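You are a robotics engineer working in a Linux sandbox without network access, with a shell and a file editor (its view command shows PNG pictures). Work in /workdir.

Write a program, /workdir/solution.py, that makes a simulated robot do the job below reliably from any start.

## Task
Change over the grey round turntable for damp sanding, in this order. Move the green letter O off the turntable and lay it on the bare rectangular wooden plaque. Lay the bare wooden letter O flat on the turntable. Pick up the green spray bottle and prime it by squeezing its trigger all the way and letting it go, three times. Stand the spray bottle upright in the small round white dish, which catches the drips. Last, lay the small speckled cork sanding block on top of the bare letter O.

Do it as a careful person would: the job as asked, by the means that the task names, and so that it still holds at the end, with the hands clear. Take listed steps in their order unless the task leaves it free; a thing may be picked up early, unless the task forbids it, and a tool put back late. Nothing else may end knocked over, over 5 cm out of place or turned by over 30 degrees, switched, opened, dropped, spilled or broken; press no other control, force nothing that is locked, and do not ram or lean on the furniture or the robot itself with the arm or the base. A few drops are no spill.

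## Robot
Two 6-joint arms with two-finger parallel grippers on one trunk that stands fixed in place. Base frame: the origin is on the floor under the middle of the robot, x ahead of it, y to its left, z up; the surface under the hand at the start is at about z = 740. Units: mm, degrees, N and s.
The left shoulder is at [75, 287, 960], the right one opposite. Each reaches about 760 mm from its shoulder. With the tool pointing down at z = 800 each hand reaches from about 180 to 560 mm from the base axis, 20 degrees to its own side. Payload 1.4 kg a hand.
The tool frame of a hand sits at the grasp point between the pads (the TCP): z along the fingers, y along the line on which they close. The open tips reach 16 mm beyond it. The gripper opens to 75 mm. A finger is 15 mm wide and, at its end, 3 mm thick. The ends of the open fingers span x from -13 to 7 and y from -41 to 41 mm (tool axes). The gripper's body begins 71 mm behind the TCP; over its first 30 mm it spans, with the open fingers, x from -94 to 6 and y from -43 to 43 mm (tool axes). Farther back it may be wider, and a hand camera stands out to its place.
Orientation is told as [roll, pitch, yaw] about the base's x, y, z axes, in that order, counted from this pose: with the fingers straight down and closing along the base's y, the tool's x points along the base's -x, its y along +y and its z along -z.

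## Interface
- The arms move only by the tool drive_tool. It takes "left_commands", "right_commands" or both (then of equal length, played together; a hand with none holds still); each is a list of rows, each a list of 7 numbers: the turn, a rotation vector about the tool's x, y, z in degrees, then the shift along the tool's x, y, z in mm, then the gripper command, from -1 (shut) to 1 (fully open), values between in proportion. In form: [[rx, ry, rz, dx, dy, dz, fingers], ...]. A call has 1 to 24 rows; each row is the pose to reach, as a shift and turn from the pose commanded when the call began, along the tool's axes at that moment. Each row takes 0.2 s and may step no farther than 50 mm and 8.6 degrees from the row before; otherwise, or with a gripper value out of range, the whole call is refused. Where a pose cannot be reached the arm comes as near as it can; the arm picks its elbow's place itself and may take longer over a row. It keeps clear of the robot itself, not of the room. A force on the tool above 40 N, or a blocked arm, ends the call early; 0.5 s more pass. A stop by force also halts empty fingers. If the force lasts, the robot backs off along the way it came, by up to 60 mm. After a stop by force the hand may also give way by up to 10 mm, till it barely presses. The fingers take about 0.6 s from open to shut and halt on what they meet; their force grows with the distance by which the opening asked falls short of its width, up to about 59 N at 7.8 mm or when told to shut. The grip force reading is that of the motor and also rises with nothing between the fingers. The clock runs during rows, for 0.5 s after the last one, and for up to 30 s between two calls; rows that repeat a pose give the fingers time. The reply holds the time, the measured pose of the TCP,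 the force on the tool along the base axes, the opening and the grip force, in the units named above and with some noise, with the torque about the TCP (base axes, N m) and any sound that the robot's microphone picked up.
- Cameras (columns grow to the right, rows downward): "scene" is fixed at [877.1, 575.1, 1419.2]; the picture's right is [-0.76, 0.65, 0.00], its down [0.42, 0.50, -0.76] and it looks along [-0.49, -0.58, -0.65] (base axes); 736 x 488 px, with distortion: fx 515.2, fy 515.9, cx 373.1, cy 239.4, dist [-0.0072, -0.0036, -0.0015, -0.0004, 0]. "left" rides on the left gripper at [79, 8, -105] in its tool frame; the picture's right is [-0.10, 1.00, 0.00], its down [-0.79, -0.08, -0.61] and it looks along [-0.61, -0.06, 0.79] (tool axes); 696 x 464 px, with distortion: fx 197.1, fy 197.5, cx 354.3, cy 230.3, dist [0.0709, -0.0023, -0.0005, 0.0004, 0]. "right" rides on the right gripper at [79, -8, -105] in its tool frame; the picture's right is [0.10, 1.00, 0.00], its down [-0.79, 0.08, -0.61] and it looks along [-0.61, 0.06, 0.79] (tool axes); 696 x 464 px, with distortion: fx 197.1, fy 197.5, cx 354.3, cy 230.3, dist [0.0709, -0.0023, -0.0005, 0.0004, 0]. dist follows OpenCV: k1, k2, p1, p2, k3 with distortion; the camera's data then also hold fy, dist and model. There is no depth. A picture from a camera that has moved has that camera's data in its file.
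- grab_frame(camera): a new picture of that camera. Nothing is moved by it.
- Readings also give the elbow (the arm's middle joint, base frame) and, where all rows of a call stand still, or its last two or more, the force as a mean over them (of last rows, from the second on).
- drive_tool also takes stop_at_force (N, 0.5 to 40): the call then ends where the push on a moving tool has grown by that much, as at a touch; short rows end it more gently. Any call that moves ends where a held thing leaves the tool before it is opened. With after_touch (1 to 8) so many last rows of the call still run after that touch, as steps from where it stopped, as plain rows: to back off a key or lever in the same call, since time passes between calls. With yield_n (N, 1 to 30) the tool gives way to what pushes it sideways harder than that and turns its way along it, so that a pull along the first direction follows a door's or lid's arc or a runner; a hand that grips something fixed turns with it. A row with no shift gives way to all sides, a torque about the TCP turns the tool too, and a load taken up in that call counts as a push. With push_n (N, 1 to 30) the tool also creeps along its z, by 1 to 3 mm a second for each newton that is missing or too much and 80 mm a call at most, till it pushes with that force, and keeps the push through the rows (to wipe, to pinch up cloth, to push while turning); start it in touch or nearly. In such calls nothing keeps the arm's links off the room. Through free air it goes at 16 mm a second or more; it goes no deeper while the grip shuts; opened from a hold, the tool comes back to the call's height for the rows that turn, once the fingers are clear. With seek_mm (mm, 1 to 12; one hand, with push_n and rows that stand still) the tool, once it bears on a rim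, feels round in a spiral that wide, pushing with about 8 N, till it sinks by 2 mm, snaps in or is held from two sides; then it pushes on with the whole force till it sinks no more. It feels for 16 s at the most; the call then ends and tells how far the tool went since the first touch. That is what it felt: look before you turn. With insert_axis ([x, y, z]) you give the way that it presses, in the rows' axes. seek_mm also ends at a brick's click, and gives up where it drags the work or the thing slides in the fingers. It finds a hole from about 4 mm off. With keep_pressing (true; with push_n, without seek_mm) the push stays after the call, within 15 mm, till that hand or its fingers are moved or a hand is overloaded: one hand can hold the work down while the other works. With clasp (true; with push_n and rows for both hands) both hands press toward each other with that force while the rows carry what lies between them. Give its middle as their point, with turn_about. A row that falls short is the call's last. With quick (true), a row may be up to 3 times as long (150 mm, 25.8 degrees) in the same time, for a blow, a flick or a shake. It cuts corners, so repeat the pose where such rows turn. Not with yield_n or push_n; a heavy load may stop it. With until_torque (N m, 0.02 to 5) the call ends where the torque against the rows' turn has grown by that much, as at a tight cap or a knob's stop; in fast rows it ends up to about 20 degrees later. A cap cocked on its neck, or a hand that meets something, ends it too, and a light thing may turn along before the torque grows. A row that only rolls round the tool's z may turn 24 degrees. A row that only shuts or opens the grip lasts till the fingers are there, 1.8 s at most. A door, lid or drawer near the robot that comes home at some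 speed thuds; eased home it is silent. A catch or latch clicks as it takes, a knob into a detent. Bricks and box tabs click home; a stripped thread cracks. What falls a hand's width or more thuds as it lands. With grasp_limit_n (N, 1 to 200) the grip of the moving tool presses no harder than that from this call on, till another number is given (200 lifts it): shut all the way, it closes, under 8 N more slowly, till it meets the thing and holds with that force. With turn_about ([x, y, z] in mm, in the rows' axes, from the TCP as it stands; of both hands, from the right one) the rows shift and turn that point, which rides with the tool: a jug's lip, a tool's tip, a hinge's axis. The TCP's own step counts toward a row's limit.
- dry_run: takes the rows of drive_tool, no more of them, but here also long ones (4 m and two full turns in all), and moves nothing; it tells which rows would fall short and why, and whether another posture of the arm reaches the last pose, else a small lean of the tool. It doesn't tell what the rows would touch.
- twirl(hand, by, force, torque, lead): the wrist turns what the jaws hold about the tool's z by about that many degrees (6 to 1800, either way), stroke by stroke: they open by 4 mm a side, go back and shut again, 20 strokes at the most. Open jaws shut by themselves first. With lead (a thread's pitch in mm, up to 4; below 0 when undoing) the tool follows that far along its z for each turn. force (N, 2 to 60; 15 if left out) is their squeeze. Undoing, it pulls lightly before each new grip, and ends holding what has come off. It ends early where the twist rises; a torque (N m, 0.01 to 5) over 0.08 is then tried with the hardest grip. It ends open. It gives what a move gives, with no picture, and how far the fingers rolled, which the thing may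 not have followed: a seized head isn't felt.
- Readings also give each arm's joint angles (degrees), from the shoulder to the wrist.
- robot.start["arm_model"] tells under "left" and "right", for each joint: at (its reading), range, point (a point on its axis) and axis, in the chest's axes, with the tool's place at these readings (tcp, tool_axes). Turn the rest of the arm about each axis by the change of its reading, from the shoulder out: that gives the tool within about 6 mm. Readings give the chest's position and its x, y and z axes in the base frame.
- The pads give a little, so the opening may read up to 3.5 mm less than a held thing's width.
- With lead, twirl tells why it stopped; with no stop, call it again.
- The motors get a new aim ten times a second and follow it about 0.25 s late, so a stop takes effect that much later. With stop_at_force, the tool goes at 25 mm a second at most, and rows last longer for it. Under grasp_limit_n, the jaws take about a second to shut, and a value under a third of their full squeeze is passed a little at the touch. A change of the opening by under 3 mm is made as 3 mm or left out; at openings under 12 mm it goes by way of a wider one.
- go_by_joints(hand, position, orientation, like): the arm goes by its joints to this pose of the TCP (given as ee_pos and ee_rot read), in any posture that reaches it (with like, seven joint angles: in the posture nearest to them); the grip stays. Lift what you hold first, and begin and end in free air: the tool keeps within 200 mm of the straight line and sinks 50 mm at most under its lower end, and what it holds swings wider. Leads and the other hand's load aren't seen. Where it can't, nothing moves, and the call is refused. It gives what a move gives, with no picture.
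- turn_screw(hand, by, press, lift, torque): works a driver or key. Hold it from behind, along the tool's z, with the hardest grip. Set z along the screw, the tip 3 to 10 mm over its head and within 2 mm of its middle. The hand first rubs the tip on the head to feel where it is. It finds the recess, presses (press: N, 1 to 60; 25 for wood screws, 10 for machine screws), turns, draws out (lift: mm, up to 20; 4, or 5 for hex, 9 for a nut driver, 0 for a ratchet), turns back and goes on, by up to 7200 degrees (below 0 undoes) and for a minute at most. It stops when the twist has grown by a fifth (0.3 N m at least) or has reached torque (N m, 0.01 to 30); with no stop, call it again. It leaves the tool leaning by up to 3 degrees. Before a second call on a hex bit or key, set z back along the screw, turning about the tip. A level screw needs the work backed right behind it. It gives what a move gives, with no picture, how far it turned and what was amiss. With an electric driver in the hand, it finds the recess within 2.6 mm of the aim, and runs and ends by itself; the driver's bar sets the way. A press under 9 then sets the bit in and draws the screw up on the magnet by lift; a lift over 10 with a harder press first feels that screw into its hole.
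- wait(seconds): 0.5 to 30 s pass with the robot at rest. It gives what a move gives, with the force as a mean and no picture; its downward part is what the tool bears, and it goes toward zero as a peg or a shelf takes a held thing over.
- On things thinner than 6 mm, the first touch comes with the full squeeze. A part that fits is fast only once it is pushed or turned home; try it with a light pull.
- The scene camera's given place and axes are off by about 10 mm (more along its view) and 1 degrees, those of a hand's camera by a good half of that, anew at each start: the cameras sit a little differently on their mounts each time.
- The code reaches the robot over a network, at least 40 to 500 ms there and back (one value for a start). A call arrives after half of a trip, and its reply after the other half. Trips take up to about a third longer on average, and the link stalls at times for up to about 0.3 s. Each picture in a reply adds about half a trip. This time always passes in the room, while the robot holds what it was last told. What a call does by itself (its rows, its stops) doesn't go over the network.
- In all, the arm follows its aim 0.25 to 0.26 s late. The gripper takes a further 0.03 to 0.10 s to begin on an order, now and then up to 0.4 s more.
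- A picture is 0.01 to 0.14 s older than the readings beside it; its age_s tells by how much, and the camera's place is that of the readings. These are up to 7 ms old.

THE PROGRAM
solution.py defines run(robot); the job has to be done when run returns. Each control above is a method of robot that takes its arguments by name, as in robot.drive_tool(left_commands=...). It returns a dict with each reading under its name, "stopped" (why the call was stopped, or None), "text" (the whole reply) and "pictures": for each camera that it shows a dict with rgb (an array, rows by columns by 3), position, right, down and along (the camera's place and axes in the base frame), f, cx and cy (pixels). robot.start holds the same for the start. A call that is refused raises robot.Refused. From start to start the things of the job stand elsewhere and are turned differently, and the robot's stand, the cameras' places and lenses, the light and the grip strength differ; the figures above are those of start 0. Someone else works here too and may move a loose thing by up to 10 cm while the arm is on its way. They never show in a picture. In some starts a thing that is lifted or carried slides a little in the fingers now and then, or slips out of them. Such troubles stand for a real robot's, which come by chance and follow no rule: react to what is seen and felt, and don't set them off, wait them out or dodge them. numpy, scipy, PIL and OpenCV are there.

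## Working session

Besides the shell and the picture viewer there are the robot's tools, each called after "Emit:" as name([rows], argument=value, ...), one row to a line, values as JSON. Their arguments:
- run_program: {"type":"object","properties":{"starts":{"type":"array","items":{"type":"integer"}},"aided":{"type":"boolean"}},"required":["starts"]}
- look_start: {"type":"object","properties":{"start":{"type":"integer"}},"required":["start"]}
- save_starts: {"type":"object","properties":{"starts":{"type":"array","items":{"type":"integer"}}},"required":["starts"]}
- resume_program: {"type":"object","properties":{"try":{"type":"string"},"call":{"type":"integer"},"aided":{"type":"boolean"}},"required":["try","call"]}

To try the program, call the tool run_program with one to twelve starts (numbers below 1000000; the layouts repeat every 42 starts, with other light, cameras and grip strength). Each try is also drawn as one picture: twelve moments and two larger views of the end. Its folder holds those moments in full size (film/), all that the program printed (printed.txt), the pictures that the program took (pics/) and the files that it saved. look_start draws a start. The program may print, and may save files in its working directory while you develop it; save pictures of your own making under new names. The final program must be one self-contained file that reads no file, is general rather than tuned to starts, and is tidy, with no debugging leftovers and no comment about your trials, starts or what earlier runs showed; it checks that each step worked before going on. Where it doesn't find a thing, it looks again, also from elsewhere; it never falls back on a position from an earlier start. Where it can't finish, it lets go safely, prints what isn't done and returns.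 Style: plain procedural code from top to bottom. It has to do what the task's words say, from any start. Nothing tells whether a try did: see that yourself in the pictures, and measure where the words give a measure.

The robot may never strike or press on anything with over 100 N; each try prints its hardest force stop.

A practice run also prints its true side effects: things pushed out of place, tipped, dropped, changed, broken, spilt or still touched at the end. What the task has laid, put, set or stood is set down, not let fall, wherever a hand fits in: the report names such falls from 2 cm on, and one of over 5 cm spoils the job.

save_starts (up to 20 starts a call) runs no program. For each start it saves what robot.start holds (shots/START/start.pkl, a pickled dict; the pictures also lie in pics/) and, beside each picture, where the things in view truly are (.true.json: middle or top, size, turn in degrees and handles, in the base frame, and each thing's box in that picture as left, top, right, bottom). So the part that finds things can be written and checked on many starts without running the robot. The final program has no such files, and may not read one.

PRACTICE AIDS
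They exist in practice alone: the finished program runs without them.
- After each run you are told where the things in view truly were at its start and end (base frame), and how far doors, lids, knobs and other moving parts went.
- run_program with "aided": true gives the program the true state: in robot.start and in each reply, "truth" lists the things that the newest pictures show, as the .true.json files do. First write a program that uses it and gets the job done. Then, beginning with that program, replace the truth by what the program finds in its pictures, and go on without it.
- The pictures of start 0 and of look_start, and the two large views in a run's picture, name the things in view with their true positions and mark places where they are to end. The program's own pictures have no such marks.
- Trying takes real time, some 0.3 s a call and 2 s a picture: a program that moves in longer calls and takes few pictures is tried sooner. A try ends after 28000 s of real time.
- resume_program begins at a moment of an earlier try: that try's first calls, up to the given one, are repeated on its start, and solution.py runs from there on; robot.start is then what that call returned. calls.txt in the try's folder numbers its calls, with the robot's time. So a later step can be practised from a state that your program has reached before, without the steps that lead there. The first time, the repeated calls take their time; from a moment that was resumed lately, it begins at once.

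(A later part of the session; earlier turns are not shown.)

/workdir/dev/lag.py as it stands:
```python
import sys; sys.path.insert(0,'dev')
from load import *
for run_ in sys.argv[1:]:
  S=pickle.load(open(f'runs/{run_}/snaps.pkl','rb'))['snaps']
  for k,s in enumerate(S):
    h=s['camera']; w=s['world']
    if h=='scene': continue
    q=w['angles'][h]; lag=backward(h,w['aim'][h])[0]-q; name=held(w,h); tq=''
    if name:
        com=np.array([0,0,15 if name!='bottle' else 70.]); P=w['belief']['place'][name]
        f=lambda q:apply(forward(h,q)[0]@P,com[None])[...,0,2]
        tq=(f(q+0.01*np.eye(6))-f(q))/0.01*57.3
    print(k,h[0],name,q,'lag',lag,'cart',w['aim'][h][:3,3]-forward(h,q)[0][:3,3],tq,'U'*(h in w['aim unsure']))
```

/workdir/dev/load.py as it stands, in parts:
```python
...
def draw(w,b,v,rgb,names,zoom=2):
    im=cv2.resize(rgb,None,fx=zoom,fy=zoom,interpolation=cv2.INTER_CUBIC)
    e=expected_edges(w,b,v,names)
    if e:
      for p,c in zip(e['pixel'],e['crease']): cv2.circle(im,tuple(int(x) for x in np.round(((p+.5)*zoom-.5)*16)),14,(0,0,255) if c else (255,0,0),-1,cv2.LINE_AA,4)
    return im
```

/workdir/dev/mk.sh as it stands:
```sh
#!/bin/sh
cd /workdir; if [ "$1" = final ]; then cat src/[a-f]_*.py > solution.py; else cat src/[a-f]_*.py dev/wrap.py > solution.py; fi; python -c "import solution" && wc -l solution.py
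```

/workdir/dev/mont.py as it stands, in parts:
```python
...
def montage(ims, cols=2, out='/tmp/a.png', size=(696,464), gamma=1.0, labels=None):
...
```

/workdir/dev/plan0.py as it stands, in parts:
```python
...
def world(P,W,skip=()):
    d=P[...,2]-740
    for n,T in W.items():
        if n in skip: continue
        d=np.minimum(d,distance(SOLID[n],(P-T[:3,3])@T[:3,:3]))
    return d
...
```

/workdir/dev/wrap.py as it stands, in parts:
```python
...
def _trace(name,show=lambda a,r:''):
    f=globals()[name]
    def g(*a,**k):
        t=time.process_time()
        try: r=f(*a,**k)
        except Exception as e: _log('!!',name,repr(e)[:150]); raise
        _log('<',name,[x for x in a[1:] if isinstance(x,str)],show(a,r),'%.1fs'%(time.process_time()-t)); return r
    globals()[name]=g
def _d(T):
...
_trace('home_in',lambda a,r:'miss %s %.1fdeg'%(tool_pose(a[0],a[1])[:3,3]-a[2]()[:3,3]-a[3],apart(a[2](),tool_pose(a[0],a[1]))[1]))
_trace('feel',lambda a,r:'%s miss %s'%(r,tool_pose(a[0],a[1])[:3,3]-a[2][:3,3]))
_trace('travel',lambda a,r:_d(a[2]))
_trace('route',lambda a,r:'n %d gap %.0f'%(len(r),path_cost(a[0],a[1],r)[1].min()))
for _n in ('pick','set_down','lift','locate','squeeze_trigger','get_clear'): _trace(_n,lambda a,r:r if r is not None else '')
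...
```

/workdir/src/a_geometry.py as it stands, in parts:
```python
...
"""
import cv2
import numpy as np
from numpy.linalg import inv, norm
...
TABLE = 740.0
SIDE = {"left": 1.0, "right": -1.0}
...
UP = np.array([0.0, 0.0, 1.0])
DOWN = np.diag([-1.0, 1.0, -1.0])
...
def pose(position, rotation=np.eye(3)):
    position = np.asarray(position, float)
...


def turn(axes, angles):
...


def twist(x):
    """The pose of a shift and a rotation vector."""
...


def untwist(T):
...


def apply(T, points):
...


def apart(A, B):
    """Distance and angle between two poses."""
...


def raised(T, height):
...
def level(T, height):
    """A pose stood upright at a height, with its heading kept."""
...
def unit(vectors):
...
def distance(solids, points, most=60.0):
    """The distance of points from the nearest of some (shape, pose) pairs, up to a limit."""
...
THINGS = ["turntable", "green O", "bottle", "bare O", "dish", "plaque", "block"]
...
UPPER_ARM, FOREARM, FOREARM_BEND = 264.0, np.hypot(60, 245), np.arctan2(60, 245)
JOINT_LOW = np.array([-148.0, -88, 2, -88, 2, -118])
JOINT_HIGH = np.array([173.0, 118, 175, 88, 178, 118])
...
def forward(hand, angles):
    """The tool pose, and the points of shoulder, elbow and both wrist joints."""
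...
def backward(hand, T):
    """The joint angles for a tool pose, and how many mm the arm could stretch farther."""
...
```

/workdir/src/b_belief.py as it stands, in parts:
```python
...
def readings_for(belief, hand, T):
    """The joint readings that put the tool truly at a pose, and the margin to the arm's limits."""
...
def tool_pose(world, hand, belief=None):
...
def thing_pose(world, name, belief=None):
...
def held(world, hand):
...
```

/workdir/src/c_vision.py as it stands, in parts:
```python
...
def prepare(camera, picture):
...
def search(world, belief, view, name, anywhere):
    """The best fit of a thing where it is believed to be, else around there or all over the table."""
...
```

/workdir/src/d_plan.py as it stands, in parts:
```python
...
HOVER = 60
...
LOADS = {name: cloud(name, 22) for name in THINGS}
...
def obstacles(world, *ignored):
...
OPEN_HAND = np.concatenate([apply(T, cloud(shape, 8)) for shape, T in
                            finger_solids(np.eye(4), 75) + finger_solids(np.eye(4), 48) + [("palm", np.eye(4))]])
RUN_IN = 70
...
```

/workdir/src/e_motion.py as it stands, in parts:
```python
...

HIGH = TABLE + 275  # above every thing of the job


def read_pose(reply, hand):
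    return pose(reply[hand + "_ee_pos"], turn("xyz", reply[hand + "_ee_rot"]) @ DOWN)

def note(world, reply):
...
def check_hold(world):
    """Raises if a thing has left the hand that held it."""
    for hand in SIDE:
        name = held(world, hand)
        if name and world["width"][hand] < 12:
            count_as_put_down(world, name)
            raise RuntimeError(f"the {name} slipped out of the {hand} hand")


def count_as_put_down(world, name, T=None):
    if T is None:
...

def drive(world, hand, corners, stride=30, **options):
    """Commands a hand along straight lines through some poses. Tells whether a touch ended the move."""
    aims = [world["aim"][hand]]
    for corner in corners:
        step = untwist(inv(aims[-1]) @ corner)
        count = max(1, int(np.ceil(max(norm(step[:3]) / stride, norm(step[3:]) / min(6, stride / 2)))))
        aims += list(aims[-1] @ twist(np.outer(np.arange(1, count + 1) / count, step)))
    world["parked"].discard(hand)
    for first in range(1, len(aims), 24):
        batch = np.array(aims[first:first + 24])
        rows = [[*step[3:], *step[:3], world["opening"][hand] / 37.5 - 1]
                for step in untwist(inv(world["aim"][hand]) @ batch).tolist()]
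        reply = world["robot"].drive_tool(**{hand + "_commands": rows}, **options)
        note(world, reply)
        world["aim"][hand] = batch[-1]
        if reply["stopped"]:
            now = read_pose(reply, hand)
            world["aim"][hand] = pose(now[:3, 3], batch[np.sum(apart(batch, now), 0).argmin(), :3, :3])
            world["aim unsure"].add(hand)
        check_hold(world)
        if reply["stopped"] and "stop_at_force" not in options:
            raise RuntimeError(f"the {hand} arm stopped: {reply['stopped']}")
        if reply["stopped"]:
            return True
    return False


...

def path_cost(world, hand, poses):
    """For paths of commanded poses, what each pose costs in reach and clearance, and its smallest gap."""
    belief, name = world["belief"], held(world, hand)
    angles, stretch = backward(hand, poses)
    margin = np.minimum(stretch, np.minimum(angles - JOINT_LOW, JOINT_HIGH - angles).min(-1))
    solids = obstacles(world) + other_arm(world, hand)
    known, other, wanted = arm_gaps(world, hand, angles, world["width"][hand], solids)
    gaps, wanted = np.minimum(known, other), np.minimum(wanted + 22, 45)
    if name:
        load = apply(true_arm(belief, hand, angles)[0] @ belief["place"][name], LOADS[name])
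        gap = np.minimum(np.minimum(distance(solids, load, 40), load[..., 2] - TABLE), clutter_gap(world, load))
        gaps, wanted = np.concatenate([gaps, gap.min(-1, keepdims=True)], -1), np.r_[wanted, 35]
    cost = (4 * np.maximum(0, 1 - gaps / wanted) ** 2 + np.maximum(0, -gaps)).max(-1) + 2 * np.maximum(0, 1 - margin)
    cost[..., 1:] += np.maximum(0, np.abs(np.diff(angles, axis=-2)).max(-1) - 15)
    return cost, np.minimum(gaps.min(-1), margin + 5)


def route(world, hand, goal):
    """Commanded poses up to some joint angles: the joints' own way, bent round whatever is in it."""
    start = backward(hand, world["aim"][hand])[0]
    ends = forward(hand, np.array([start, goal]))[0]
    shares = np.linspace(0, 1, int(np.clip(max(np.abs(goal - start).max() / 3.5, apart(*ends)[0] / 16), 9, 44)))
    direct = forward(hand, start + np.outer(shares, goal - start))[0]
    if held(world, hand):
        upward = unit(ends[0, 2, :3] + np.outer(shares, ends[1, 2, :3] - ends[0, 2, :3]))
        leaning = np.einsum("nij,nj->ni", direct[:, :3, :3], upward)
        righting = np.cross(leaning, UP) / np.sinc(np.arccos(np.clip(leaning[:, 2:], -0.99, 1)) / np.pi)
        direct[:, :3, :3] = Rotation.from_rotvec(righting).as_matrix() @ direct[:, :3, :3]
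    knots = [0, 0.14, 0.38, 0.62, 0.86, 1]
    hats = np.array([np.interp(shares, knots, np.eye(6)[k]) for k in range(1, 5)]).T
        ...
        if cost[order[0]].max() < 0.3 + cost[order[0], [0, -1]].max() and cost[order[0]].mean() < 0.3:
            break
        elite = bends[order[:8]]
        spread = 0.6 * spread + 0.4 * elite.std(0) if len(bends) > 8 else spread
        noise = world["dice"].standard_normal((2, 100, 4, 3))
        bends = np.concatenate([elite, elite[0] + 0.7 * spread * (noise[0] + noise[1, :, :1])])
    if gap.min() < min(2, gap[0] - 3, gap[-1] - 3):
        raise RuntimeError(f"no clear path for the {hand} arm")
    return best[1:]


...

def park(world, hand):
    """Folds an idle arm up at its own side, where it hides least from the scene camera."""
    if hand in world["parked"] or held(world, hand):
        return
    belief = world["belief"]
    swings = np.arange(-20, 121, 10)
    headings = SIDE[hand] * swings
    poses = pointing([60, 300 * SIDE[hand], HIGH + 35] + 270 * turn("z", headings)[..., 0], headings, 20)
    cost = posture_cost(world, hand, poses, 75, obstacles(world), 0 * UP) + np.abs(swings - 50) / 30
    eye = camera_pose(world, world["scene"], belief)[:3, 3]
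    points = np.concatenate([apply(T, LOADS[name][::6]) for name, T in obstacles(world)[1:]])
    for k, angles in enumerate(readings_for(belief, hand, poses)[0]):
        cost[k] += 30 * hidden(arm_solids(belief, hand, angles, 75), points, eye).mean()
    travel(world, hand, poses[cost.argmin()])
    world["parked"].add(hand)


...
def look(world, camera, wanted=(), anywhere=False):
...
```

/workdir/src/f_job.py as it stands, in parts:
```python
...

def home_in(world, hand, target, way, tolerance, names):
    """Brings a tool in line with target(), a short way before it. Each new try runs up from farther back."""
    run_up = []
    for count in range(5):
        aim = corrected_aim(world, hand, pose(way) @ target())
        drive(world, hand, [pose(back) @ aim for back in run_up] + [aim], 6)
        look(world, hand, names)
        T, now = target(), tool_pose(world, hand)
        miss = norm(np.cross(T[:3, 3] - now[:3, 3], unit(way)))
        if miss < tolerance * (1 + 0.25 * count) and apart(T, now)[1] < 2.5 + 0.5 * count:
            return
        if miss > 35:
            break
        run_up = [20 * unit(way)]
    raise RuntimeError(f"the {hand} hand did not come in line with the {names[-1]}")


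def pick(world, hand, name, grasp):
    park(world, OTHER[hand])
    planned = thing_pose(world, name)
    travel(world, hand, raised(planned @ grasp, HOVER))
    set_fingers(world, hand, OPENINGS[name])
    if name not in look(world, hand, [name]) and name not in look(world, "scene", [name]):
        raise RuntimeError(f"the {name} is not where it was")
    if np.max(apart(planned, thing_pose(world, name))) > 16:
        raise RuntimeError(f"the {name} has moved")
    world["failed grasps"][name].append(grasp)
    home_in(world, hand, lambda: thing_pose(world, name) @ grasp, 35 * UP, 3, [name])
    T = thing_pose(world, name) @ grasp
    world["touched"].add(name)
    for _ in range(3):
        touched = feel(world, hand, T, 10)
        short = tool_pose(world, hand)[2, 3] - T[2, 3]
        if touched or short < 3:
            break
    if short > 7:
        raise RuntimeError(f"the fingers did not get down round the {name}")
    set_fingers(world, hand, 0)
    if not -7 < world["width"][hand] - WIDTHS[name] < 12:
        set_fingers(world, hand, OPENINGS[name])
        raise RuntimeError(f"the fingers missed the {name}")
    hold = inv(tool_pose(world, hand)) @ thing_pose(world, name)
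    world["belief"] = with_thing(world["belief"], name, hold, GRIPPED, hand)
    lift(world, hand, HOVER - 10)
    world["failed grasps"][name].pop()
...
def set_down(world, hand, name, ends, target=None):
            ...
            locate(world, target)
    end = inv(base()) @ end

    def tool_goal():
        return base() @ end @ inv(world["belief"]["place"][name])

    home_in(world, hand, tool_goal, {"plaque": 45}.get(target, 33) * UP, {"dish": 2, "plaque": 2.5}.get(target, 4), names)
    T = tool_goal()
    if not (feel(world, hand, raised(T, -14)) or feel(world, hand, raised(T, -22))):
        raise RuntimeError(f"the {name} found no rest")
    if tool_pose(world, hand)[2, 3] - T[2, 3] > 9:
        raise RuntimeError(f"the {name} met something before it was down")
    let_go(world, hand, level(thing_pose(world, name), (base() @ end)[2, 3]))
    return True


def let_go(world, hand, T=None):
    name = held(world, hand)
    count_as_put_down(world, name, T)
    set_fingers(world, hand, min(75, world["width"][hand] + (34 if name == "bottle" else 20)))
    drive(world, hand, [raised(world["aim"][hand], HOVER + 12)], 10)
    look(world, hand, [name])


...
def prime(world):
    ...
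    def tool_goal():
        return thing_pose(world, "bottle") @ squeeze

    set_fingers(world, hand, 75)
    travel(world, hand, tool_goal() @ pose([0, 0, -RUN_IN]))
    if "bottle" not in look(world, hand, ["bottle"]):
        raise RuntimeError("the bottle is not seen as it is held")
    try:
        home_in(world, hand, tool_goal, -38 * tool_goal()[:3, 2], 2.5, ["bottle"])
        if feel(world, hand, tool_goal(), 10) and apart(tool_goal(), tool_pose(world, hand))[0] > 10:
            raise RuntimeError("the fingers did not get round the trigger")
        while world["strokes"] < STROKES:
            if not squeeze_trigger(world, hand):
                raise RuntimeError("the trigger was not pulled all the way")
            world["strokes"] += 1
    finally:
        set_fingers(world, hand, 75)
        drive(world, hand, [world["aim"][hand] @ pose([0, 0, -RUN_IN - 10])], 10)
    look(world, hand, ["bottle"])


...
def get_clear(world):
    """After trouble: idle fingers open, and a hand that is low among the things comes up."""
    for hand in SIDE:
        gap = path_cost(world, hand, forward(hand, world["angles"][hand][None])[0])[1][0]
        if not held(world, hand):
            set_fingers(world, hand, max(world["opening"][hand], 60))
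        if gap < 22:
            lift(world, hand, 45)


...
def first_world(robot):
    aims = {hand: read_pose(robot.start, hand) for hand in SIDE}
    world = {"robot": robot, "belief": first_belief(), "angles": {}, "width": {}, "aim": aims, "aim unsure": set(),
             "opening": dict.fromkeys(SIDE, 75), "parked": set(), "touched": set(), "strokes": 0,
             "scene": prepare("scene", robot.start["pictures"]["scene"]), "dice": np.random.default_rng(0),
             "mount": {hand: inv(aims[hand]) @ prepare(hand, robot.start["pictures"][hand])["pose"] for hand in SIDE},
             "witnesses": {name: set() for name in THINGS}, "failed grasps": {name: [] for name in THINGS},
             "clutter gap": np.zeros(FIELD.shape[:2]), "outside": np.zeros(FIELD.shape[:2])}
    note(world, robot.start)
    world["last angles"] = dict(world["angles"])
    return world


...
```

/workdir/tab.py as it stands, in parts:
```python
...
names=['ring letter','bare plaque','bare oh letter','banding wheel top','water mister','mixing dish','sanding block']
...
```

```bash
cd /workdir && python - <<'E'
p='src/e_motion.py'; s=open(p).read()
a=s.index('def drive(world'); b=s.index('def path_cost(')
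s=s[:a]+'''def drive(world, hand, corners, **options):
    """Commands a hand along straight lines through some poses. Tells whether a touch ended the move."""
    aims = [world["aim"][hand]]
    for corner in corners:
        step = untwist(inv(aims[-1]) @ corner)
        count = 1 + int(max(norm(step[:3]) / 35, norm(step[3:]) / 6))
        aims += list(aims[-1] @ twist(np.outer(np.arange(1, count + 1) / count, step)))
    world["parked"].discard(hand)
    for first in range(1, len(aims), 24):
        batch = np.array(aims[first:first + 24])
        rows = [[*step[3:], *step[:3], world["opening"][hand] / 37.5 - 1]
                for step in untwist(inv(aims[first - 1]) @ batch).tolist()]
        reply = world["robot"].drive_tool(**{hand + "_commands": rows}, **options)
        note(world, reply)
        row = re.search(r"row (\\d+)", reply["stopped"] or "")
        world["aim"][hand] = aims[first + int(row[1]) - 2] if row else batch[-1]
        check_hold(world)
        if reply["stopped"] and "stop_at_force" not in options:
            raise RuntimeError(f"the {hand} arm stopped: {reply['stopped']}")
        if reply["stopped"]:
            return True
    return False


def set_fingers(world, hand, opening):
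    if opening != world["opening"][hand]:
        world["opening"][hand] = opening
        drive(world, hand, [world["aim"][hand]] * 2)


def sag(world, hand, angles):
    """By how much the joints' commands have to lead to bear what the hand holds."""
    name = held(world, hand)
    if not name:
        return 0 * angles
    weight, height = WEIGHTS[name]
    tools = forward(hand, angles[..., None, :] + np.vstack([np.zeros(6), np.degrees(0.001) * np.eye(6)]))[0]
    heights = apply(tools @ world["belief"]["place"][name], height * UP[None])[..., 0, 2]
    return weight * SOFTNESS * (heights[..., 1:] - heights[..., :1])


def commands(world, hand, path, bearing=1):
    """The poses to command so that the soft joints follow a path of readings against load and friction.

    A joint that goes on the way it came keeps the lead that it has now, so that new tries close in.
    """
    now = world["angles"][hand]
    lead = backward(hand, world["aim"][hand])[0] - now - sag(world, hand, now)
    least, most = np.clip(lead, -FRICTION - 1, -FRICTION), np.clip(lead, FRICTION, FRICTION + 1)
    aims = path + bearing * sag(world, hand, path)
    for k, step in enumerate(np.diff([now, *path], axis=0)):
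        lead = np.clip(lead + 10 * step, least, most)
        aims[k] += lead
    return forward(hand, np.clip(aims, JOINT_LOW + 0.5, JOINT_HIGH - 0.5))[0]


def glide(world, hand, T, stride=8, bearing=1, **options):
    """Takes a tool straight to a true pose near by. Tells whether a touch ended the move."""
    now = tool_pose(world, hand)
    step = untwist(inv(now) @ T)
    count = 1 + int(max(norm(step[:3]), 3 * norm(step[3:])) / stride)
    path = readings_for(world["belief"], hand, now @ twist(np.outer(np.arange(1, count + 1) / count, step)))[0]
    return drive(world, hand, commands(world, hand, path, bearing), **options)


def feel(world, hand, T, bearing=1):
    """The same, slowly and ready to stop. Returns how far short of the pose the tool stays."""
    way = unit(T[:3, 3] - tool_pose(world, hand)[:3, 3] + 1e-6)
    short = np.inf
    for _ in range(4):
        glide(world, hand, T, 4, bearing, stop_at_force=14)
        short, before = (T[:3, 3] - tool_pose(world, hand)[:3, 3]) @ way, short
        if short < 3 or short > before - 2:
            break
    return short


'''+s[b:]
s=s.replace('''HIGH = TABLE + 275  # above every thing of the job
''','''HIGH = TABLE + 275  # above every thing of the job
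FRICTION = np.array([0.15, 0.55, 0.55, 0.4, 0.2, 0.25])  # degrees by which each joint at least trails its command
SOFTNESS = np.array([0.8, 0.8, 0.8, 5.6, 5.6, 5.6])  # degrees for each N m
WEIGHTS = {"green O": (2, 15), "bare O": (2, 15), "bottle": (2.5, 70), "block": (0.5, 15)}  # N, and the middle's height
''')
s=s.replace('''    """For paths of commanded poses, what''','''    """For paths of read poses, what''')
s=s.replace('''    """Commanded poses up to some joint angles: the joints' own way, bent round whatever is in it."""
    start = backward(hand, world["aim"][hand])[0]
''','''    """A path of readings up to a goal: the joints' own way, bent round whatever is in it."""
    start = world["angles"][hand]
''')
s=s.replace('apart(*ends)[0] / 16), 9, 44','apart(*ends)[0] / 16), 9, 48')
a=s.index('    return best[1:]'); b=s.index('def park(')
s=s[:a]+'''    return backward(hand, best[1:])[0]


def renew_aim(world, hand):
    """Commands the pose that a hand has: rows count from the last command, which a stop leaves in doubt."""
    angles = world["angles"][hand]
    aim = forward(hand, np.clip(angles + sag(world, hand, angles), JOINT_LOW + 0.5, JOINT_HIGH - 0.5))[0]
    try:
        note(world, world["robot"].go_by_joints(
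            hand=hand, position=aim[:3, 3].tolist(), like=np.insert(angles, 2, 0).tolist(),
            orientation=Rotation.from_matrix(aim[:3, :3] @ DOWN).as_euler("xyz", degrees=True).tolist()))
        world["aim"][hand] = aim
    except world["robot"].Refused as refusal:
        print("Going on from the last command:", refusal)


def travel(world, hand, T):
    """Takes a tool through free air to a true pose."""
    for _ in range(3):
        renew_aim(world, hand)
        drive(world, hand, commands(world, hand, route(world, hand, readings_for(world["belief"], hand, T)[0])))
        if apart(tool_pose(world, hand), T)[0] < 20:
            return
    raise RuntimeError(f"the {hand} hand did not arrive")


def lift(world, hand, height):
    """Raises a hand, first sideways if something is in the way above it or its load."""
    asides = np.array([np.zeros(3)] + [far * turn("z", heading)[:, 0] for far in (12, 25, 45) for heading in range(0, 360, 30)])
    rises = np.r_[8, 12, 14, 16, np.linspace(20, max(height, 20), 5)]
    shifts = asides[:, None] * np.clip((np.arange(9) - 1) / 2, 0, 1)[:, None] + np.outer(rises, UP)
    paths = pose(shifts) @ forward(hand, world["angles"][hand])[0]
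    best = paths[(path_cost(world, hand, paths)[0].sum(1) + norm(asides, axis=1) / 4).argmin()]
    drive(world, hand, commands(world, hand, backward(hand, best)[0]))


'''+s[b:]
open(p,'w').write(s)

p='src/a_geometry.py'; s=open(p).read()
s=s.replace('import cv2\n','import re\n\nimport cv2\n').replace('JOINT_LOW = np.array([-148.0, -88, 2, -88, 2, -118])','JOINT_LOW = np.array([-148.0, -88, 16, -88, 2, -118])')
open(p,'w').write(s)

p='src/f_job.py'; s=open(p).read()
a=s.index('def home_in('); b=s.index('def pick(')
s=s[:a]+'''def home_in(world, hand, target, way, tolerance, names):
    """Brings a tool in line with target(), which each picture makes surer, and a short way before it."""
    for count in range(6):
        glide(world, hand, pose(way) @ target())
        if count % 2 == 0:
            look(world, hand, names)
        T, now = target(), tool_pose(world, hand)
        miss = norm(np.cross(T[:3, 3] - now[:3, 3], unit(way)))
        if miss < tolerance * (1 + 0.2 * count) and apart(T, now)[1] < 2 + 0.4 * count:
            return
        if miss > 35:
            break
    raise RuntimeError(f"the {hand} hand did not come in line with the {names[-1]}")


'''+s[b:]
a=s.index('    T = thing_pose(world, name) @ grasp\n'); b=s.index('        raise RuntimeError(f"the fingers did not get down')
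s=s[:a]+'''    world["touched"].add(name)
    if feel(world, hand, thing_pose(world, name) @ grasp) > 6:
'''+s[b:]
a=s.index('    if not (feel(world, hand, raised(T, -14))'); b=s.index('    let_go(world, hand, level(')
s=s[:a]+'''    if feel(world, hand, raised(T, 3)) > 8:
        raise RuntimeError(f"the {name} met something before it was down")
    for depth in (10, 20):
        glide(world, hand, raised(T, -depth), 3, 0, stop_at_force=14)
        if tool_pose(world, hand)[2, 3] > T[2, 3] - depth + 6:
            break
    else:
        raise RuntimeError(f"the {name} found no rest")
'''+s[b:]
s=s.replace('drive(world, hand, [raised(world["aim"][hand], HOVER + 12)], 10)','glide(world, hand, raised(tool_pose(world, hand), HOVER))')
s=s.replace('if feel(world, hand, tool_goal(), 10) and apart(tool_goal(), tool_pose(world, hand))[0] > 10:','if feel(world, hand, tool_goal()) > 8:')
s=s.replace('drive(world, hand, [world["aim"][hand] @ pose([0, 0, -RUN_IN - 10])], 10)','glide(world, hand, tool_pose(world, hand) @ pose([0, 0, -RUN_IN]))')
s=s.replace('''        gap = path_cost(world, hand, forward(hand, world["angles"][hand][None])[0])[1][0]
        if not held(world, hand):
            set_fingers(world, hand, max(world["opening"][hand], 60))
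        if gap < 22:
            lift(world, hand, 45)
''','''        name = held(world, hand)
        points = apply(thing_pose(world, name), LOADS[name]) if name else apply(tool_pose(world, hand), OPEN_HAND)
        if not name:
            set_fingers(world, hand, max(world["opening"][hand], 60))
        if min(distance(obstacles(world), points).min(), points[:, 2].min() - TABLE) < 20:
            lift(world, hand, 45)
''')
s=s.replace(' "aim unsure": set(),','')
open(p,'w').write(s)

p='dev/wrap.py'; s=open(p).read()
s=s.replace("'n %d gap %.0f'%(len(r),path_cost(a[0],a[1],r)[1].min())","'n %d gap %.0f'%(len(r),path_cost(a[0],a[1],forward(a[1],r)[0])[1].min())")
s=s.replace("_trace('feel',lambda a,r:'%s miss %s'%(r,tool_pose(a[0],a[1])[:3,3]-a[2][:3,3]))","_trace('glide',lambda a,r:'miss %s %.1fdeg'%(tool_pose(a[0],a[1])[:3,3]-a[2][:3,3],apart(a[2],tool_pose(a[0],a[1]))[1]))")
s=s.replace("_trace('travel',lambda a,r:_d(a[2]))","_trace('travel',lambda a,r:_d(a[2])+' miss %s'%(tool_pose(a[0],a[1])[:3,3]-a[2][:3,3]))")
s=s.replace("            else:\n                h=","            elif k!='go_by_joints':\n                h=")
open(p,'w').write(s)
p='dev/lag.py'; s=open(p).read()
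s=s.replace(",'U'*(h in w['aim unsure'])",",sag(w,h,q)")
open(p,'w').write(s)
E
cat > dev/snap.py <<'E'
import sys; sys.path.insert(0,'dev')
from load import *
def snaps(run_): return pickle.load(open(glob.glob(f'runs/{run_}/snaps.pkl')[0],'rb'))['snaps']
def unpack(s):
    pic={**s['pic'],'rgb':cv2.imdecode(s['pic']['rgb'],1)}; import copy
    w=copy.deepcopy(s['world']); v=prepare(s['camera'],pic)
    if s['camera'] in SIDE: w['angles'][s['camera']]=backward(s['camera'],v['pose']@inv(w['mount'][s['camera']]))[0]
    return w,v,pic['rgb']
if __name__=='__main__':
    S=snaps(sys.argv[1]); ims=[]; ks=[int(k) for k in sys.argv[2:]]
    for k in ks:
        w,v,rgb=unpack(S[k]); ims.append(draw(w,S[k]['after'],v,rgb,THINGS+['finger','thumb']))
    montage(ims,2 if len(ims)<5 else 3,size=(900,600) if len(ims)<5 else (660,440),labels=ks)
E
python dev/snap.py 008_start0 9 10 39 40; dev/mk.sh
```

```text
1626 solution.py
```

View /tmp/a.png

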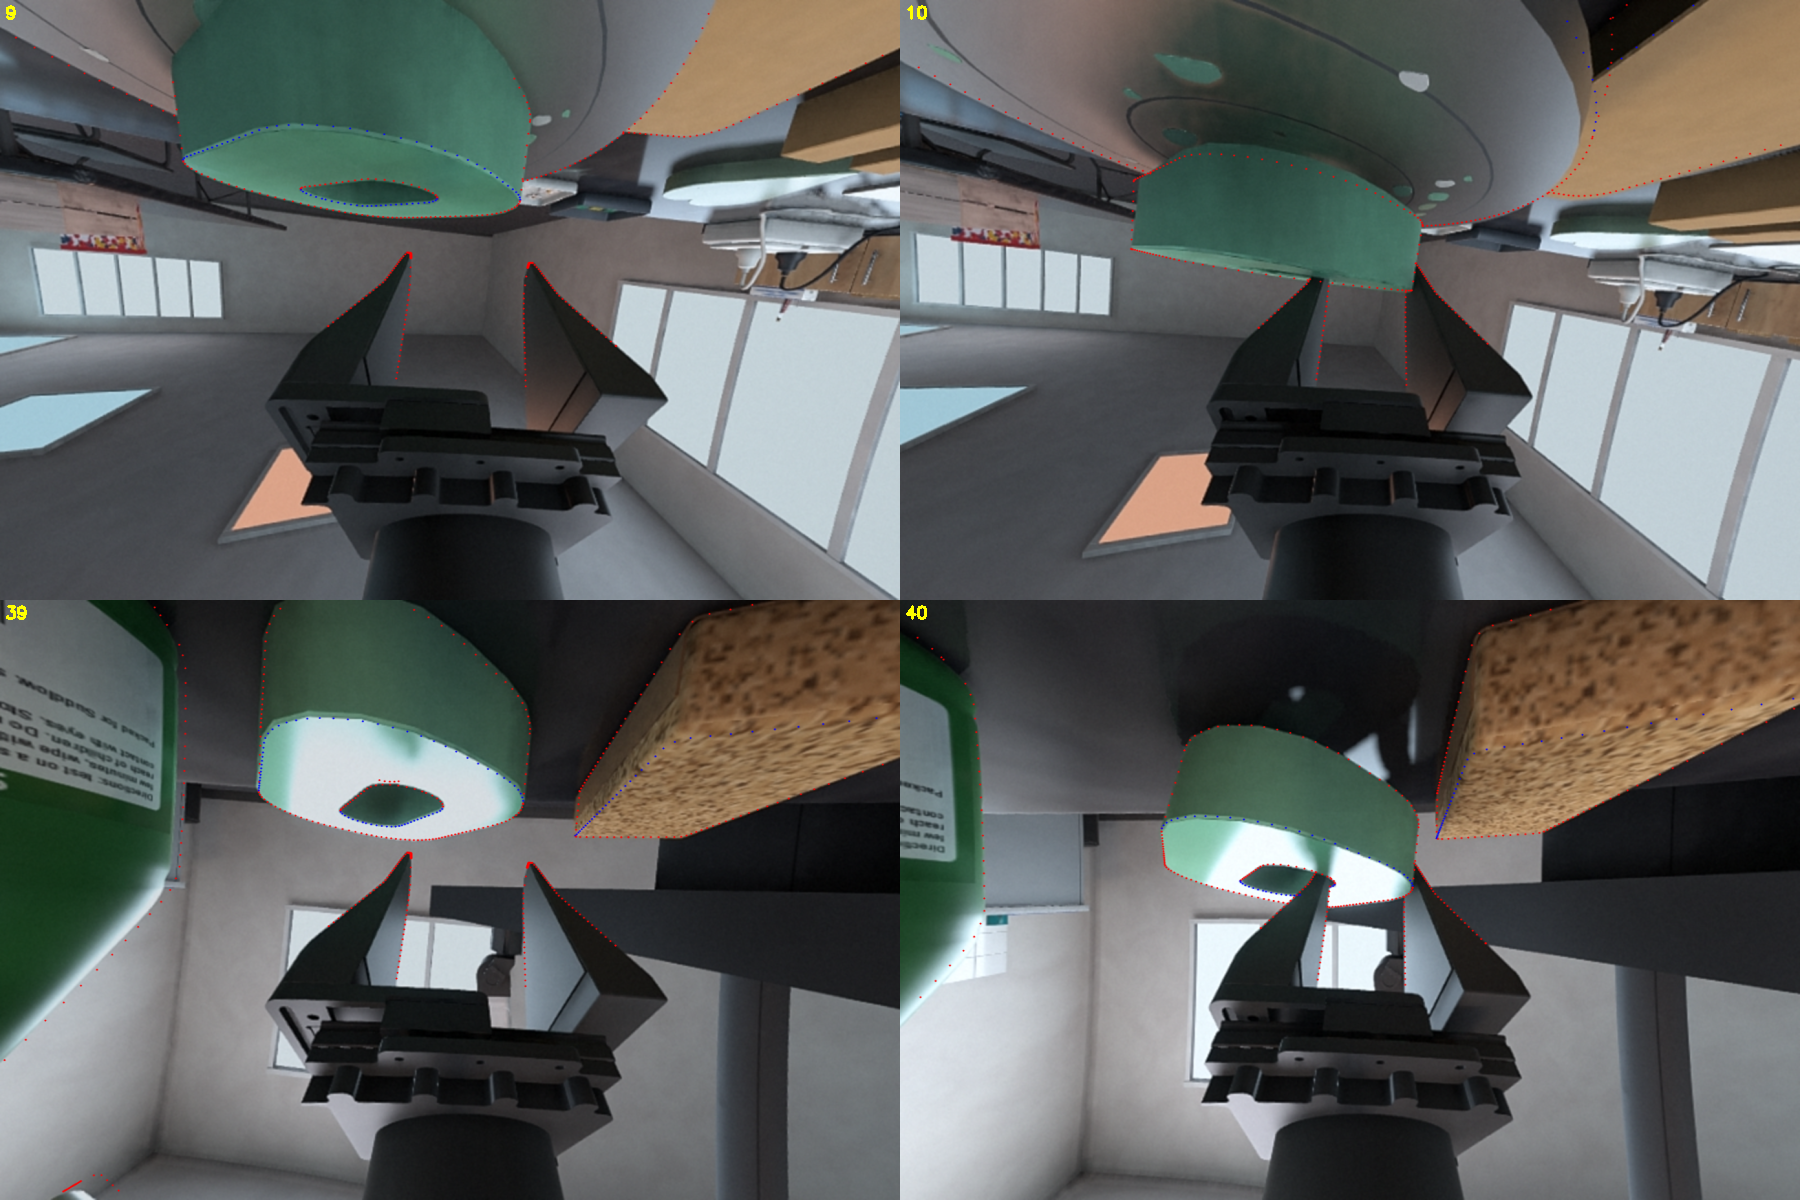

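Emit:
run_program(starts=[0,1,33], aided=true)

```text
start 0: the program ran to its end; ended at 442 s after 283 calls; force stops 0; side effects: none; picture: runs/010_start0/film.png
truly, at the start (base frame, mm): ring letter middle [608.0, -172.0, 813.0], turned 1.0 degrees; bare plaque middle [688.0, -22.0, 749.0], turned -38.0 degrees; bare oh letter middle [337.0, -218.0, 755.0], turned 6.0 degrees; banding wheel top top [601.0, -163.0, 798.0], turned -135.0 degrees; water mister middle [524.0, 80.0, 852.0], turned 149.0 degrees; small spray bottle trigger middle [550.0, 64.0, 920.0], turned to -0.0 degrees (shut 0.0, open 20.0); mixing dish middle [591.0, 282.0, 754.0], turned -137.0 degrees; sanding block middle [311.0, -3.0, 755.0], turned 140.0 degrees; jar lid middle [319.0, -624.0, 819.0], turned 160.0 degrees; stencilled tee letter middle [222.0, -365.0, 755.0], turned -135.0 degrees; mosaic letter middle [135.0, -457.0, 755.0], turned -135.0 degrees; sage paint jar middle [319.0, -624.0, 782.0], turned 160.0 degrees; tub lid middle [81.0, -632.0, 789.0], turned 171.0 degrees; grey paintbrush middle [457.0, -532.0, 746.0], turned -57.0 degrees; filler tub middle [81.0, -632.0, 765.0], turned 171.0 degrees; crumpled glove middle [423.0, -648.0, 746.0]
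truly, at the end (base frame, mm): ring letter middle [657.0, -9.0, 773.0], turned 74.0 degrees; bare plaque middle [688.0, -22.0, 749.0], turned -38.0 degrees; bare oh letter middle [601.0, -163.0, 813.0], turned -70.0 degrees; banding wheel top top [601.0, -163.0, 798.0], turned -133.0 degrees; water mister middle [514.0, 238.0, 852.0], turned 133.0 degrees; small spray bottle trigger middle [535.0, 215.0, 920.0], turned to -0.0 degrees (shut 0.0, open 20.0); mixing dish middle [624.0, 310.0, 754.0], turned -111.0 degrees; sanding block middle [311.0, -3.0, 755.0], turned 140.0 degrees; jar lid middle [319.0, -624.0, 819.0], turned 160.0 degrees; mosaic letter middle [135.0, -457.0, 755.0], turned -135.0 degrees; sage paint jar middle [319.0, -624.0, 782.0], turned 160.0 degrees; stencilled tee letter middle [222.0, -365.0, 755.0], turned -135.0 degrees; tub lid middle [81.0, -632.0, 789.0], turned 171.0 degrees; filler tub middle [81.0, -632.0, 765.0], turned 171.0 degrees; black paintbrush middle [263.0, -789.0, 829.0], turned -174.0 degrees; grey paintbrush middle [457.0, -532.0, 746.0], turned -57.0 degrees
truly, parts that move: small spray bottle trigger turns from 0 (shut) to 20 (open) degrees: -0 at the start, -0 to 20 on the way, -0 at the end; banding wheel head turns from 0 (shut) to 360 (open) degrees: 0 at the start, -1 to 2.6 on the way, 2.4 at the end
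Trouble: the green O has to be held in another way
Trouble: the bottle slipped out of the left hand
Trouble: the bottle is not seen as it is held
Trouble: the left hand did not arrive
Trouble: the bottle has to be held in another way
Trouble: the left hand did not come in line with the dish
Trouble: the left hand did not come in line with the dish
Trouble: the left hand did not arrive
Trouble: the left hand did not arrive
Trouble: the left hand did not arrive
Not done: stand the bottle in the dish; lay the block on the bare O

start 1: the program ran to its end; ended at 531 s after 213 calls; force stops 0; side effects: none; picture: runs/010_start1/film.png
truly, at the start (base frame, mm): ring letter middle [626.0, 18.0, 813.0], turned -170.0 degrees; bare plaque middle [670.0, 169.0, 749.0], turned 9.0 degrees; bare oh letter middle [507.0, -190.0, 755.0], turned -83.0 degrees; banding wheel top top [640.0, 10.0, 798.0], turned -90.0 degrees; water mister middle [445.0, 98.0, 852.0], turned 96.0 degrees; small spray bottle trigger middle [448.0, 67.0, 920.0], turned to -0.0 degrees (shut 0.0, open 20.0); mixing dish middle [419.0, 363.0, 754.0], turned 143.0 degrees; sanding block middle [293.0, -114.0, 755.0], turned 82.0 degrees; mosaic letter middle [518.0, -527.0, 755.0], turned -90.0 degrees; stencilled tee letter middle [515.0, -401.0, 755.0], turned -90.0 degrees; stencilled serif letter middle [413.0, -693.0, 755.0], turned -90.0 degrees; bare aitch letter middle [590.0, 335.0, 755.0], turned -93.0 degrees
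truly, at the end (base frame, mm): ring letter middle [666.0, 187.0, 773.0], turned -80.0 degrees; bare plaque middle [670.0, 169.0, 749.0], turned 9.0 degrees; bare oh letter middle [641.0, 13.0, 813.0], turned -41.0 degrees; banding wheel top top [640.0, 10.0, 798.0], turned -80.0 degrees; water mister middle [471.0, 191.0, 852.0], turned 178.0 degrees; small spray bottle trigger middle [502.0, 190.0, 920.0], turned to -0.0 degrees (shut 0.0, open 20.0); mixing dish middle [419.0, 363.0, 754.0], turned 143.0 degrees; sanding block middle [293.0, -114.0, 755.0], turned 82.0 degrees; stencilled serif letter middle [413.0, -693.0, 755.0], turned -90.0 degrees; mosaic letter middle [518.0, -527.0, 755.0], turned -90.0 degrees; stencilled tee letter middle [515.0, -401.0, 755.0], turned -90.0 degrees
truly, parts that move: small spray bottle trigger turns from 0 (shut) to 20 (open) degrees: -0 at the start, -0 to -0 on the way, -0 at the end; banding wheel head turns from 0 (shut) to 360 (open) degrees: -0 at the start, -1.1 to 9.8 on the way, 9.8 at the end; glue gun trigger turns from 0 (shut) to 22 (open) degrees: -0 at the start, -0 to -0 on the way, -0 at the end
Trouble: the green O slipped out of the left hand
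Trouble: the bare O slipped out of the right hand
Trouble: the bottle is not seen as it is held
Trouble: the bottle is not seen as it is held
Trouble: the bottle is not seen as it is held
Trouble: the bottle is not seen as it is held
Trouble: the bottle is not seen as it is held
Trouble: the bottle is not seen as it is held
Trouble: the bottle is not seen as it is held
Not done: prime the bottle; stand the bottle in the dish; lay the block on the bare O

start 33: the program ran to its end; ended at 618 s after 306 calls; force stops 0; side effects: none; picture: runs/010_start33/film.png
truly, at the start (base frame, mm): ring letter middle [538.0, 332.0, 813.0], turned 43.0 degrees; bare plaque middle [510.0, 501.0, 749.0], turned -7.0 degrees; bare oh letter middle [368.0, 83.0, 755.0], turned 11.0 degrees; banding wheel top top [540.0, 310.0, 798.0], turned -90.0 degrees; water mister middle [202.0, 466.0, 852.0], turned 1.0 degrees; small spray bottle trigger middle [171.0, 465.0, 920.0], turned to -0.0 degrees (shut 0.0, open 20.0); mixing dish middle [286.0, 662.0, 754.0], turned 137.0 degrees; sanding block middle [328.0, 283.0, 755.0], turned -162.0 degrees; mosaic letter middle [418.0, -227.0, 755.0], turned -90.0 degrees; tub lid middle [504.0, -389.0, 789.0], turned -144.0 degrees; stencilled serif letter middle [313.0, -393.0, 755.0], turned -90.0 degrees; filler tub middle [504.0, -389.0, 765.0], turned -144.0 degrees; stencilled tee letter middle [415.0, -101.0, 755.0], turned -90.0 degrees; daisy letter middle [438.0, -526.0, 758.0], turned -90.0 degrees; jar lid middle [667.0, -216.0, 819.0], turned -155.0 degrees; jar lid middle [628.0, -467.0, 805.0], turned -97.0 degrees
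truly, at the end (base frame, mm): ring letter middle [508.0, 501.0, 773.0], turned 84.0 degrees; bare plaque middle [511.0, 501.0, 749.0], turned -6.0 degrees; bare oh letter middle [540.0, 308.0, 813.0], turned 15.0 degrees; banding wheel top top [540.0, 310.0, 798.0], turned -85.0 degrees; water mister middle [276.0, 661.0, 862.0], turned 8.0 degrees; small spray bottle trigger middle [246.0, 657.0, 930.0], turned to -0.0 degrees (shut 0.0, open 20.0); mixing dish middle [285.0, 662.0, 754.0], turned 136.0 degrees; sanding block middle [538.0, 311.0, 844.0], turned 120.0 degrees; stencilled serif letter middle [313.0, -393.0, 755.0], turned -90.0 degrees; daisy letter middle [438.0, -526.0, 758.0], turned -90.0 degrees; tub lid middle [504.0, -389.0, 789.0], turned -144.0 degrees; bare aitch letter middle [490.0, 635.0, 755.0], turned -93.0 degrees; filler tub middle [504.0, -389.0, 765.0], turned -144.0 degrees; flowered mug middle [511.0, -695.0, 791.0], turned -154.0 degrees; mosaic letter middle [418.0, -227.0, 755.0], turned -90.0 degrees; banding wheel head middle [540.0, 310.0, 792.0], turned to 5.1 degrees (shut 0.0, open 360.0)
truly, parts that move: small spray bottle trigger turns from 0 (shut) to 20 (open) degrees: -0 at the start, -0 to 20 on the way, -0 at the end; banding wheel head turns from 0 (shut) to 360 (open) degrees: -0 at the start, -0 to 5.1 on the way, 5.1 at the end
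Trouble: the left hand did not come in line with the bare O
Trouble: the block did not stay on the bare O
Trouble: lost sight of the block
Trouble: no grasp of the block will do
Trouble: no grasp of the block will do
Trouble: no grasp of the block will do
Trouble: no grasp of the block will do
Trouble: no grasp of the block will do
Not done: lay the block on the bare O
```

```bash
cd /workdir && cat > dev/lg.sh <<'E'
#!/bin/sh
# usage: lg.sh run from to [all]
f=$(ls /workdir/runs/$1/log.txt)
awk -v a=${2:-0} -v b=${3:-9999} '$1>=a && $1<=b' $f | { if [ -n "$4" ]; then grep -v '< route'; else grep -v -e '< route' -e '< lift' -e '< glide' -e '< locate' -e '< get_clear' | awk '$3!="drive" || /stopped|sound/'; fi; } | sed -e 's/  */ /g' -e "s/'//g" -e 's/ [0-9]\.[0-9]s$//' -e 's/\[ /[/g' | cut -c1-${W:-170}
E
chmod +x dev/lg.sh; dev/lg.sh 010_start0 8 200 | grep -v -e 'look#' ; export OMP_NUM_THREADS=1; python dev/lag.py 010_start0 | grep -v None | cut -c1-200 | awk 'NR%3==0' | sed 's/  */ /g'
```

```text
 10 35.5 < travel [right] [481.6 -230.8 1028.7] h-14 t25 miss [-1. 0.7 0.2]
 13 40.6 < travel [left] [233.6 506.8 1050. ] h50 t20 miss [-0.8 -3.5 3.1]
 15 40.6 < plan [green O] cost 7.3 right [630.2 -124.6 826.1] h-34 t60 spot False
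 17 46.3 < travel [right] [630.2 -124.6 886.1] h-34 t60 miss [0.5 0.1 2.8]
 21 49.0 < home_in [right] miss [-1.8 -0.5 -3.2] 0.6deg
 26 57.0 < pick [right, green O]
 28 62.9 < travel [right] [648.6 24. 847.2] h24 t51 miss [-1.9 3.1 2.4]
 30 62.9 < set_down [right, green O, plaque] False
 32 70.0 < travel [right] [423.5 -55.9 834. ] h87 t39 miss [-1.9 -3.5 -2.1]
 37 74.6 < home_in [right] miss [-1.7 0.3 -1.5] 0.5deg
 42 83.1 < set_down [right, green O] True
 44 84.9 < plan [green O] cost 9.6 right [421.1 -57.7 770.2] h99 t52 spot False
 46 88.5 < travel [right] [421.1 -57.7 830.2] h99 t52 miss [0.2 -1.4 -0.2]
 50 92.8 < home_in [right] miss [-0.3 0.2 -0.5] 0.4deg
 54 100.3 < pick [right, green O]
 57 108.9 < travel [right] [627.1 28.7 847.2] h31 t44 miss [-2. -1.8 -0.6]
 62 113.5 < home_in [right] miss [-2.8 -0.7 -8.1] 0.9deg
 63 114.9 drive r 9 [616.4 27.2 803.1] w 42.6 f 57.9 [-5.8 -2.8 -2. ] stopped in row 3 (right hand): the force on the tool changed by as muc 
 64 116.7 drive r 5 [616.3 27.6 790.9] w 42.3 f 56.3 [6.3 4. -0.7] stopped in row 3 (right hand): the force on the tool changed by as muc 
 65 117.8 drive r 6 [615.6 28.1 790. ] w 42.0 f 55.6 [-8.6 -5.3 -0.1] stopped in row 1 (right hand): the force on the tool changed by as muc 
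 68 122.0 < set_down [right, green O, plaque] True
 70 122.0 < plan [bare O] cost 0.0 right [373.9 -233.7 765.9] h96 t27 spot False
 73 131.7 < travel [right] [373.9 -233.7 825.9] h96 t27 miss [-0.1 0.4 -1. ]
 77 135.0 < home_in [right] miss [-0.5 0.4 -0.1] 0.2deg
 81 141.9 < pick [right, bare O]
 83 147.9 < travel [right] [600.9 -205.1 883.3] h21 t26 miss [-1.3 -0.9 2.1]
 87 150.2 < home_in [right] miss [-1.3 1.2 -4.9] 1.4deg
 92 159.0 < set_down [right, bare O, turntable] True
 94 159.0 < plan [bottle] cost 0.3 left [519.3 80.4 954.1] h-29 t45 spot False
 97 169.1 < travel [right] [233.6 -506.8 1050. ] h-50 t20 miss [0.4 0.7 0.1]
100 176.8 < travel [left] [519.3 80.4 1014.1] h-29 t45 miss [0.4 -0.2 1. ]
104 179.8 < home_in [left] miss [1.2 -0.7 -0.3] 0.2deg
108 187.0 < pick [left, bottle]
110 190.7 !! travel RuntimeError(the bottle slipped out of the left hand)
113 193.3 < plan [bottle] cost 0.3 left [495.9 94.4 953. ] h-25 t45 spot False
115 197.4 < travel [right] [233.6 -506.8 1050. ] h-50 t20 miss [-0.5 -0.4 -0.4]
117 200.4 < travel [left] [495.9 94.4 1013. ] h-25 t45 miss [0.8 -0.2 -0.6]
121 204.2 < home_in [left] miss [-1.9 -0.1 -2. ] 0.3deg
125 212.1 < pick [left, bottle]
127 215.8 < travel [left] [483.9 180.1 1005.8] h-0 t46 miss [-6.6 0.8 -15.8]
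132 227.8 < travel [right] [485.3 111.5 919.9] h90 t97 miss [1. -0.8 2.4]
136 238.7 < travel [right] [233.6 -506.8 1050. ] h-50 t20 miss [0.5 1. -1.2]
138 241.6 < travel [left] [485.7 180.4 1003.7] h0 t45 miss [-6.2 0.4 -14.5]
142 252.1 < travel [right] [486.4 112. 918.3] h90 t97 miss [0.5 0.6 3.1]
148 256.2 < home_in [right] miss [-1.5 0.7 0.7] 0.4deg
153 265.2 < squeeze_trigger [right] True
157 270.5 < squeeze_trigger [right] True
161 275.8 < squeeze_trigger [right] True
166 288.9 < travel [right] [233.6 -506.8 1050. ] h-50 t20 miss [-0.2 1.4 -0.6]
168 292.5 < travel [left] [602.3 284.9 1017.6] h-2 t44 miss [-8.8 0.4 -13.3]
172 296.5 < travel [left] [603.8 284.7 1019.6] h-3 t45 miss [-4.4 0.1 -12.9]
180 307.0 !! travel RuntimeError(the left hand did not arrive)
180 307.0 !! set_down RuntimeError(the left hand did not arrive)
183 312.4 < travel [left] [604.6 283.4 1018.9] h-2 t46 miss [-5.9 -6.9 -9.5]
185 312.4 < set_down [left, bottle, dish] False
187 317.3 < travel [left] [549. 239.3 1009.1] h-47 t46 miss [-8.1 2. -12.8]
194 321.5 < home_in [left] miss [-3.8 -0.5 -3. ] 1.1deg
199 330.3 < set_down [left, bottle] True
14 r green O [ 26.3 30.3 103.9 24.6 57.9 -57.9] lag [ 0.4 0.1 -0.9 -1.4 -0.4 -0.3] cart [7.6 8.5 5.9] [ 0. -467.9 -334.5 -117.2 -46.3 -33. ] [ 0. -0.7 -0.5 -1.3 -0.5 -0.4]
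22 r green O [30.3 70.8 32.1 33.4 89.3 -3.1] lag [ 0.3 0.9 -4. -0.1 1.1 -0.1] cart [10.2 6.4 17.7] [ 0. -655.4 -406. -153.7 37.6 -37.2] [ 0. -1. -0.6 -1.7 0.4 -0.4]
31 r bare O [ 9.8 53.8 48.5 52.4 86. -9.4] lag [ 0.1 0.4 -1.9 -0.1 -0.4 0.6] cart [6.8 4.4 7.2] [ 0. -536.3 -323.3 -71.1 -39.7 16. ] [ 0. -0.9 -0.5 -0.8 -0.4 0.2]
42 l bottle [23.4 24.5 81.9 41. 87.8 -6. ] lag [ 0. -2.4 -2.3 -2.6 0.2 0.1] cart [16.6 -6.8 38.3] [ 0. -421.7 -312.1 -60.2 3.9 -3.3] [ 0. -0.8 -0.6 -0.8 0.1 -0. ]
55 l bottle [ 2.5 40.4 51.8 51.2 89.4 -2.5] lag [-0.5 -0.9 -1.4 -4.3 1.1 -0.6] cart [19.1 7.7 26.6] [ 0. -479.5 -308.2 -61.1 6. -4.6] [ 0. -1. -0.6 -0.9 0.1 -0.1]
59 l bottle [ 0.3 31.2 71.2 51.9 59. -42. ] lag [ 0.1 -2.2 -1.9 -2.5 -1.9 -0.2] cart [14.2 -6.4 35. ] [ 0. -438.1 -301.2 -49. -43.6 9.1] [ 0. -0.9 -0.6 -0.7 -0.6 0.1]
67 l bottle [ -5. 44.4 55.2 39.7 69.3 -20.1] lag [ 0.2 -1.5 -0.3 -4.8 -0.7 0.5] cart [16.8 -3.1 29.2] [ 0. -527.5 -342.7 -91.1 -24.5 4.6] [ 0. -1.1 -0.7 -1.3 -0.3 0.1]
71 l bottle [ -4.3 43. 52.8 41.5 73.4 -16.7] lag [ 0.3 -1. -2.8 -2.8 -0.4 0.6] cart [16. -3.6 36.1] [ 0. -508.4 -328.3 -78.4 -12.3 2.8] [ 0. -1. -0.7 -1.1 -0.2 0. ]
75 l bottle [ -4.4 41.8 60.8 34.1 72.8 -16.7] lag [ 0.2 -3.2 -1.9 -4.3 -0.9 0.2] cart [17.9 -3.2 57.1] [ 0. -532.8 -356.7 -104.5 -19.4 1.6] [ 0. -1.1 -0.7 -1.5 -0.3 0. ]
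80 l bottle [ -1.5 25.5 79.6 43.8 53.9 -38.9] lag [ 0.1 -2.3 -1.7 -2.5 -1.9 -0.1] cart [11.8 -5.7 34.7] [ 0. -429.8 -316.2 -64. -53.5 10.9] [ 0. -0.9 -0.6 -0.9 -0.7 0.2]
```

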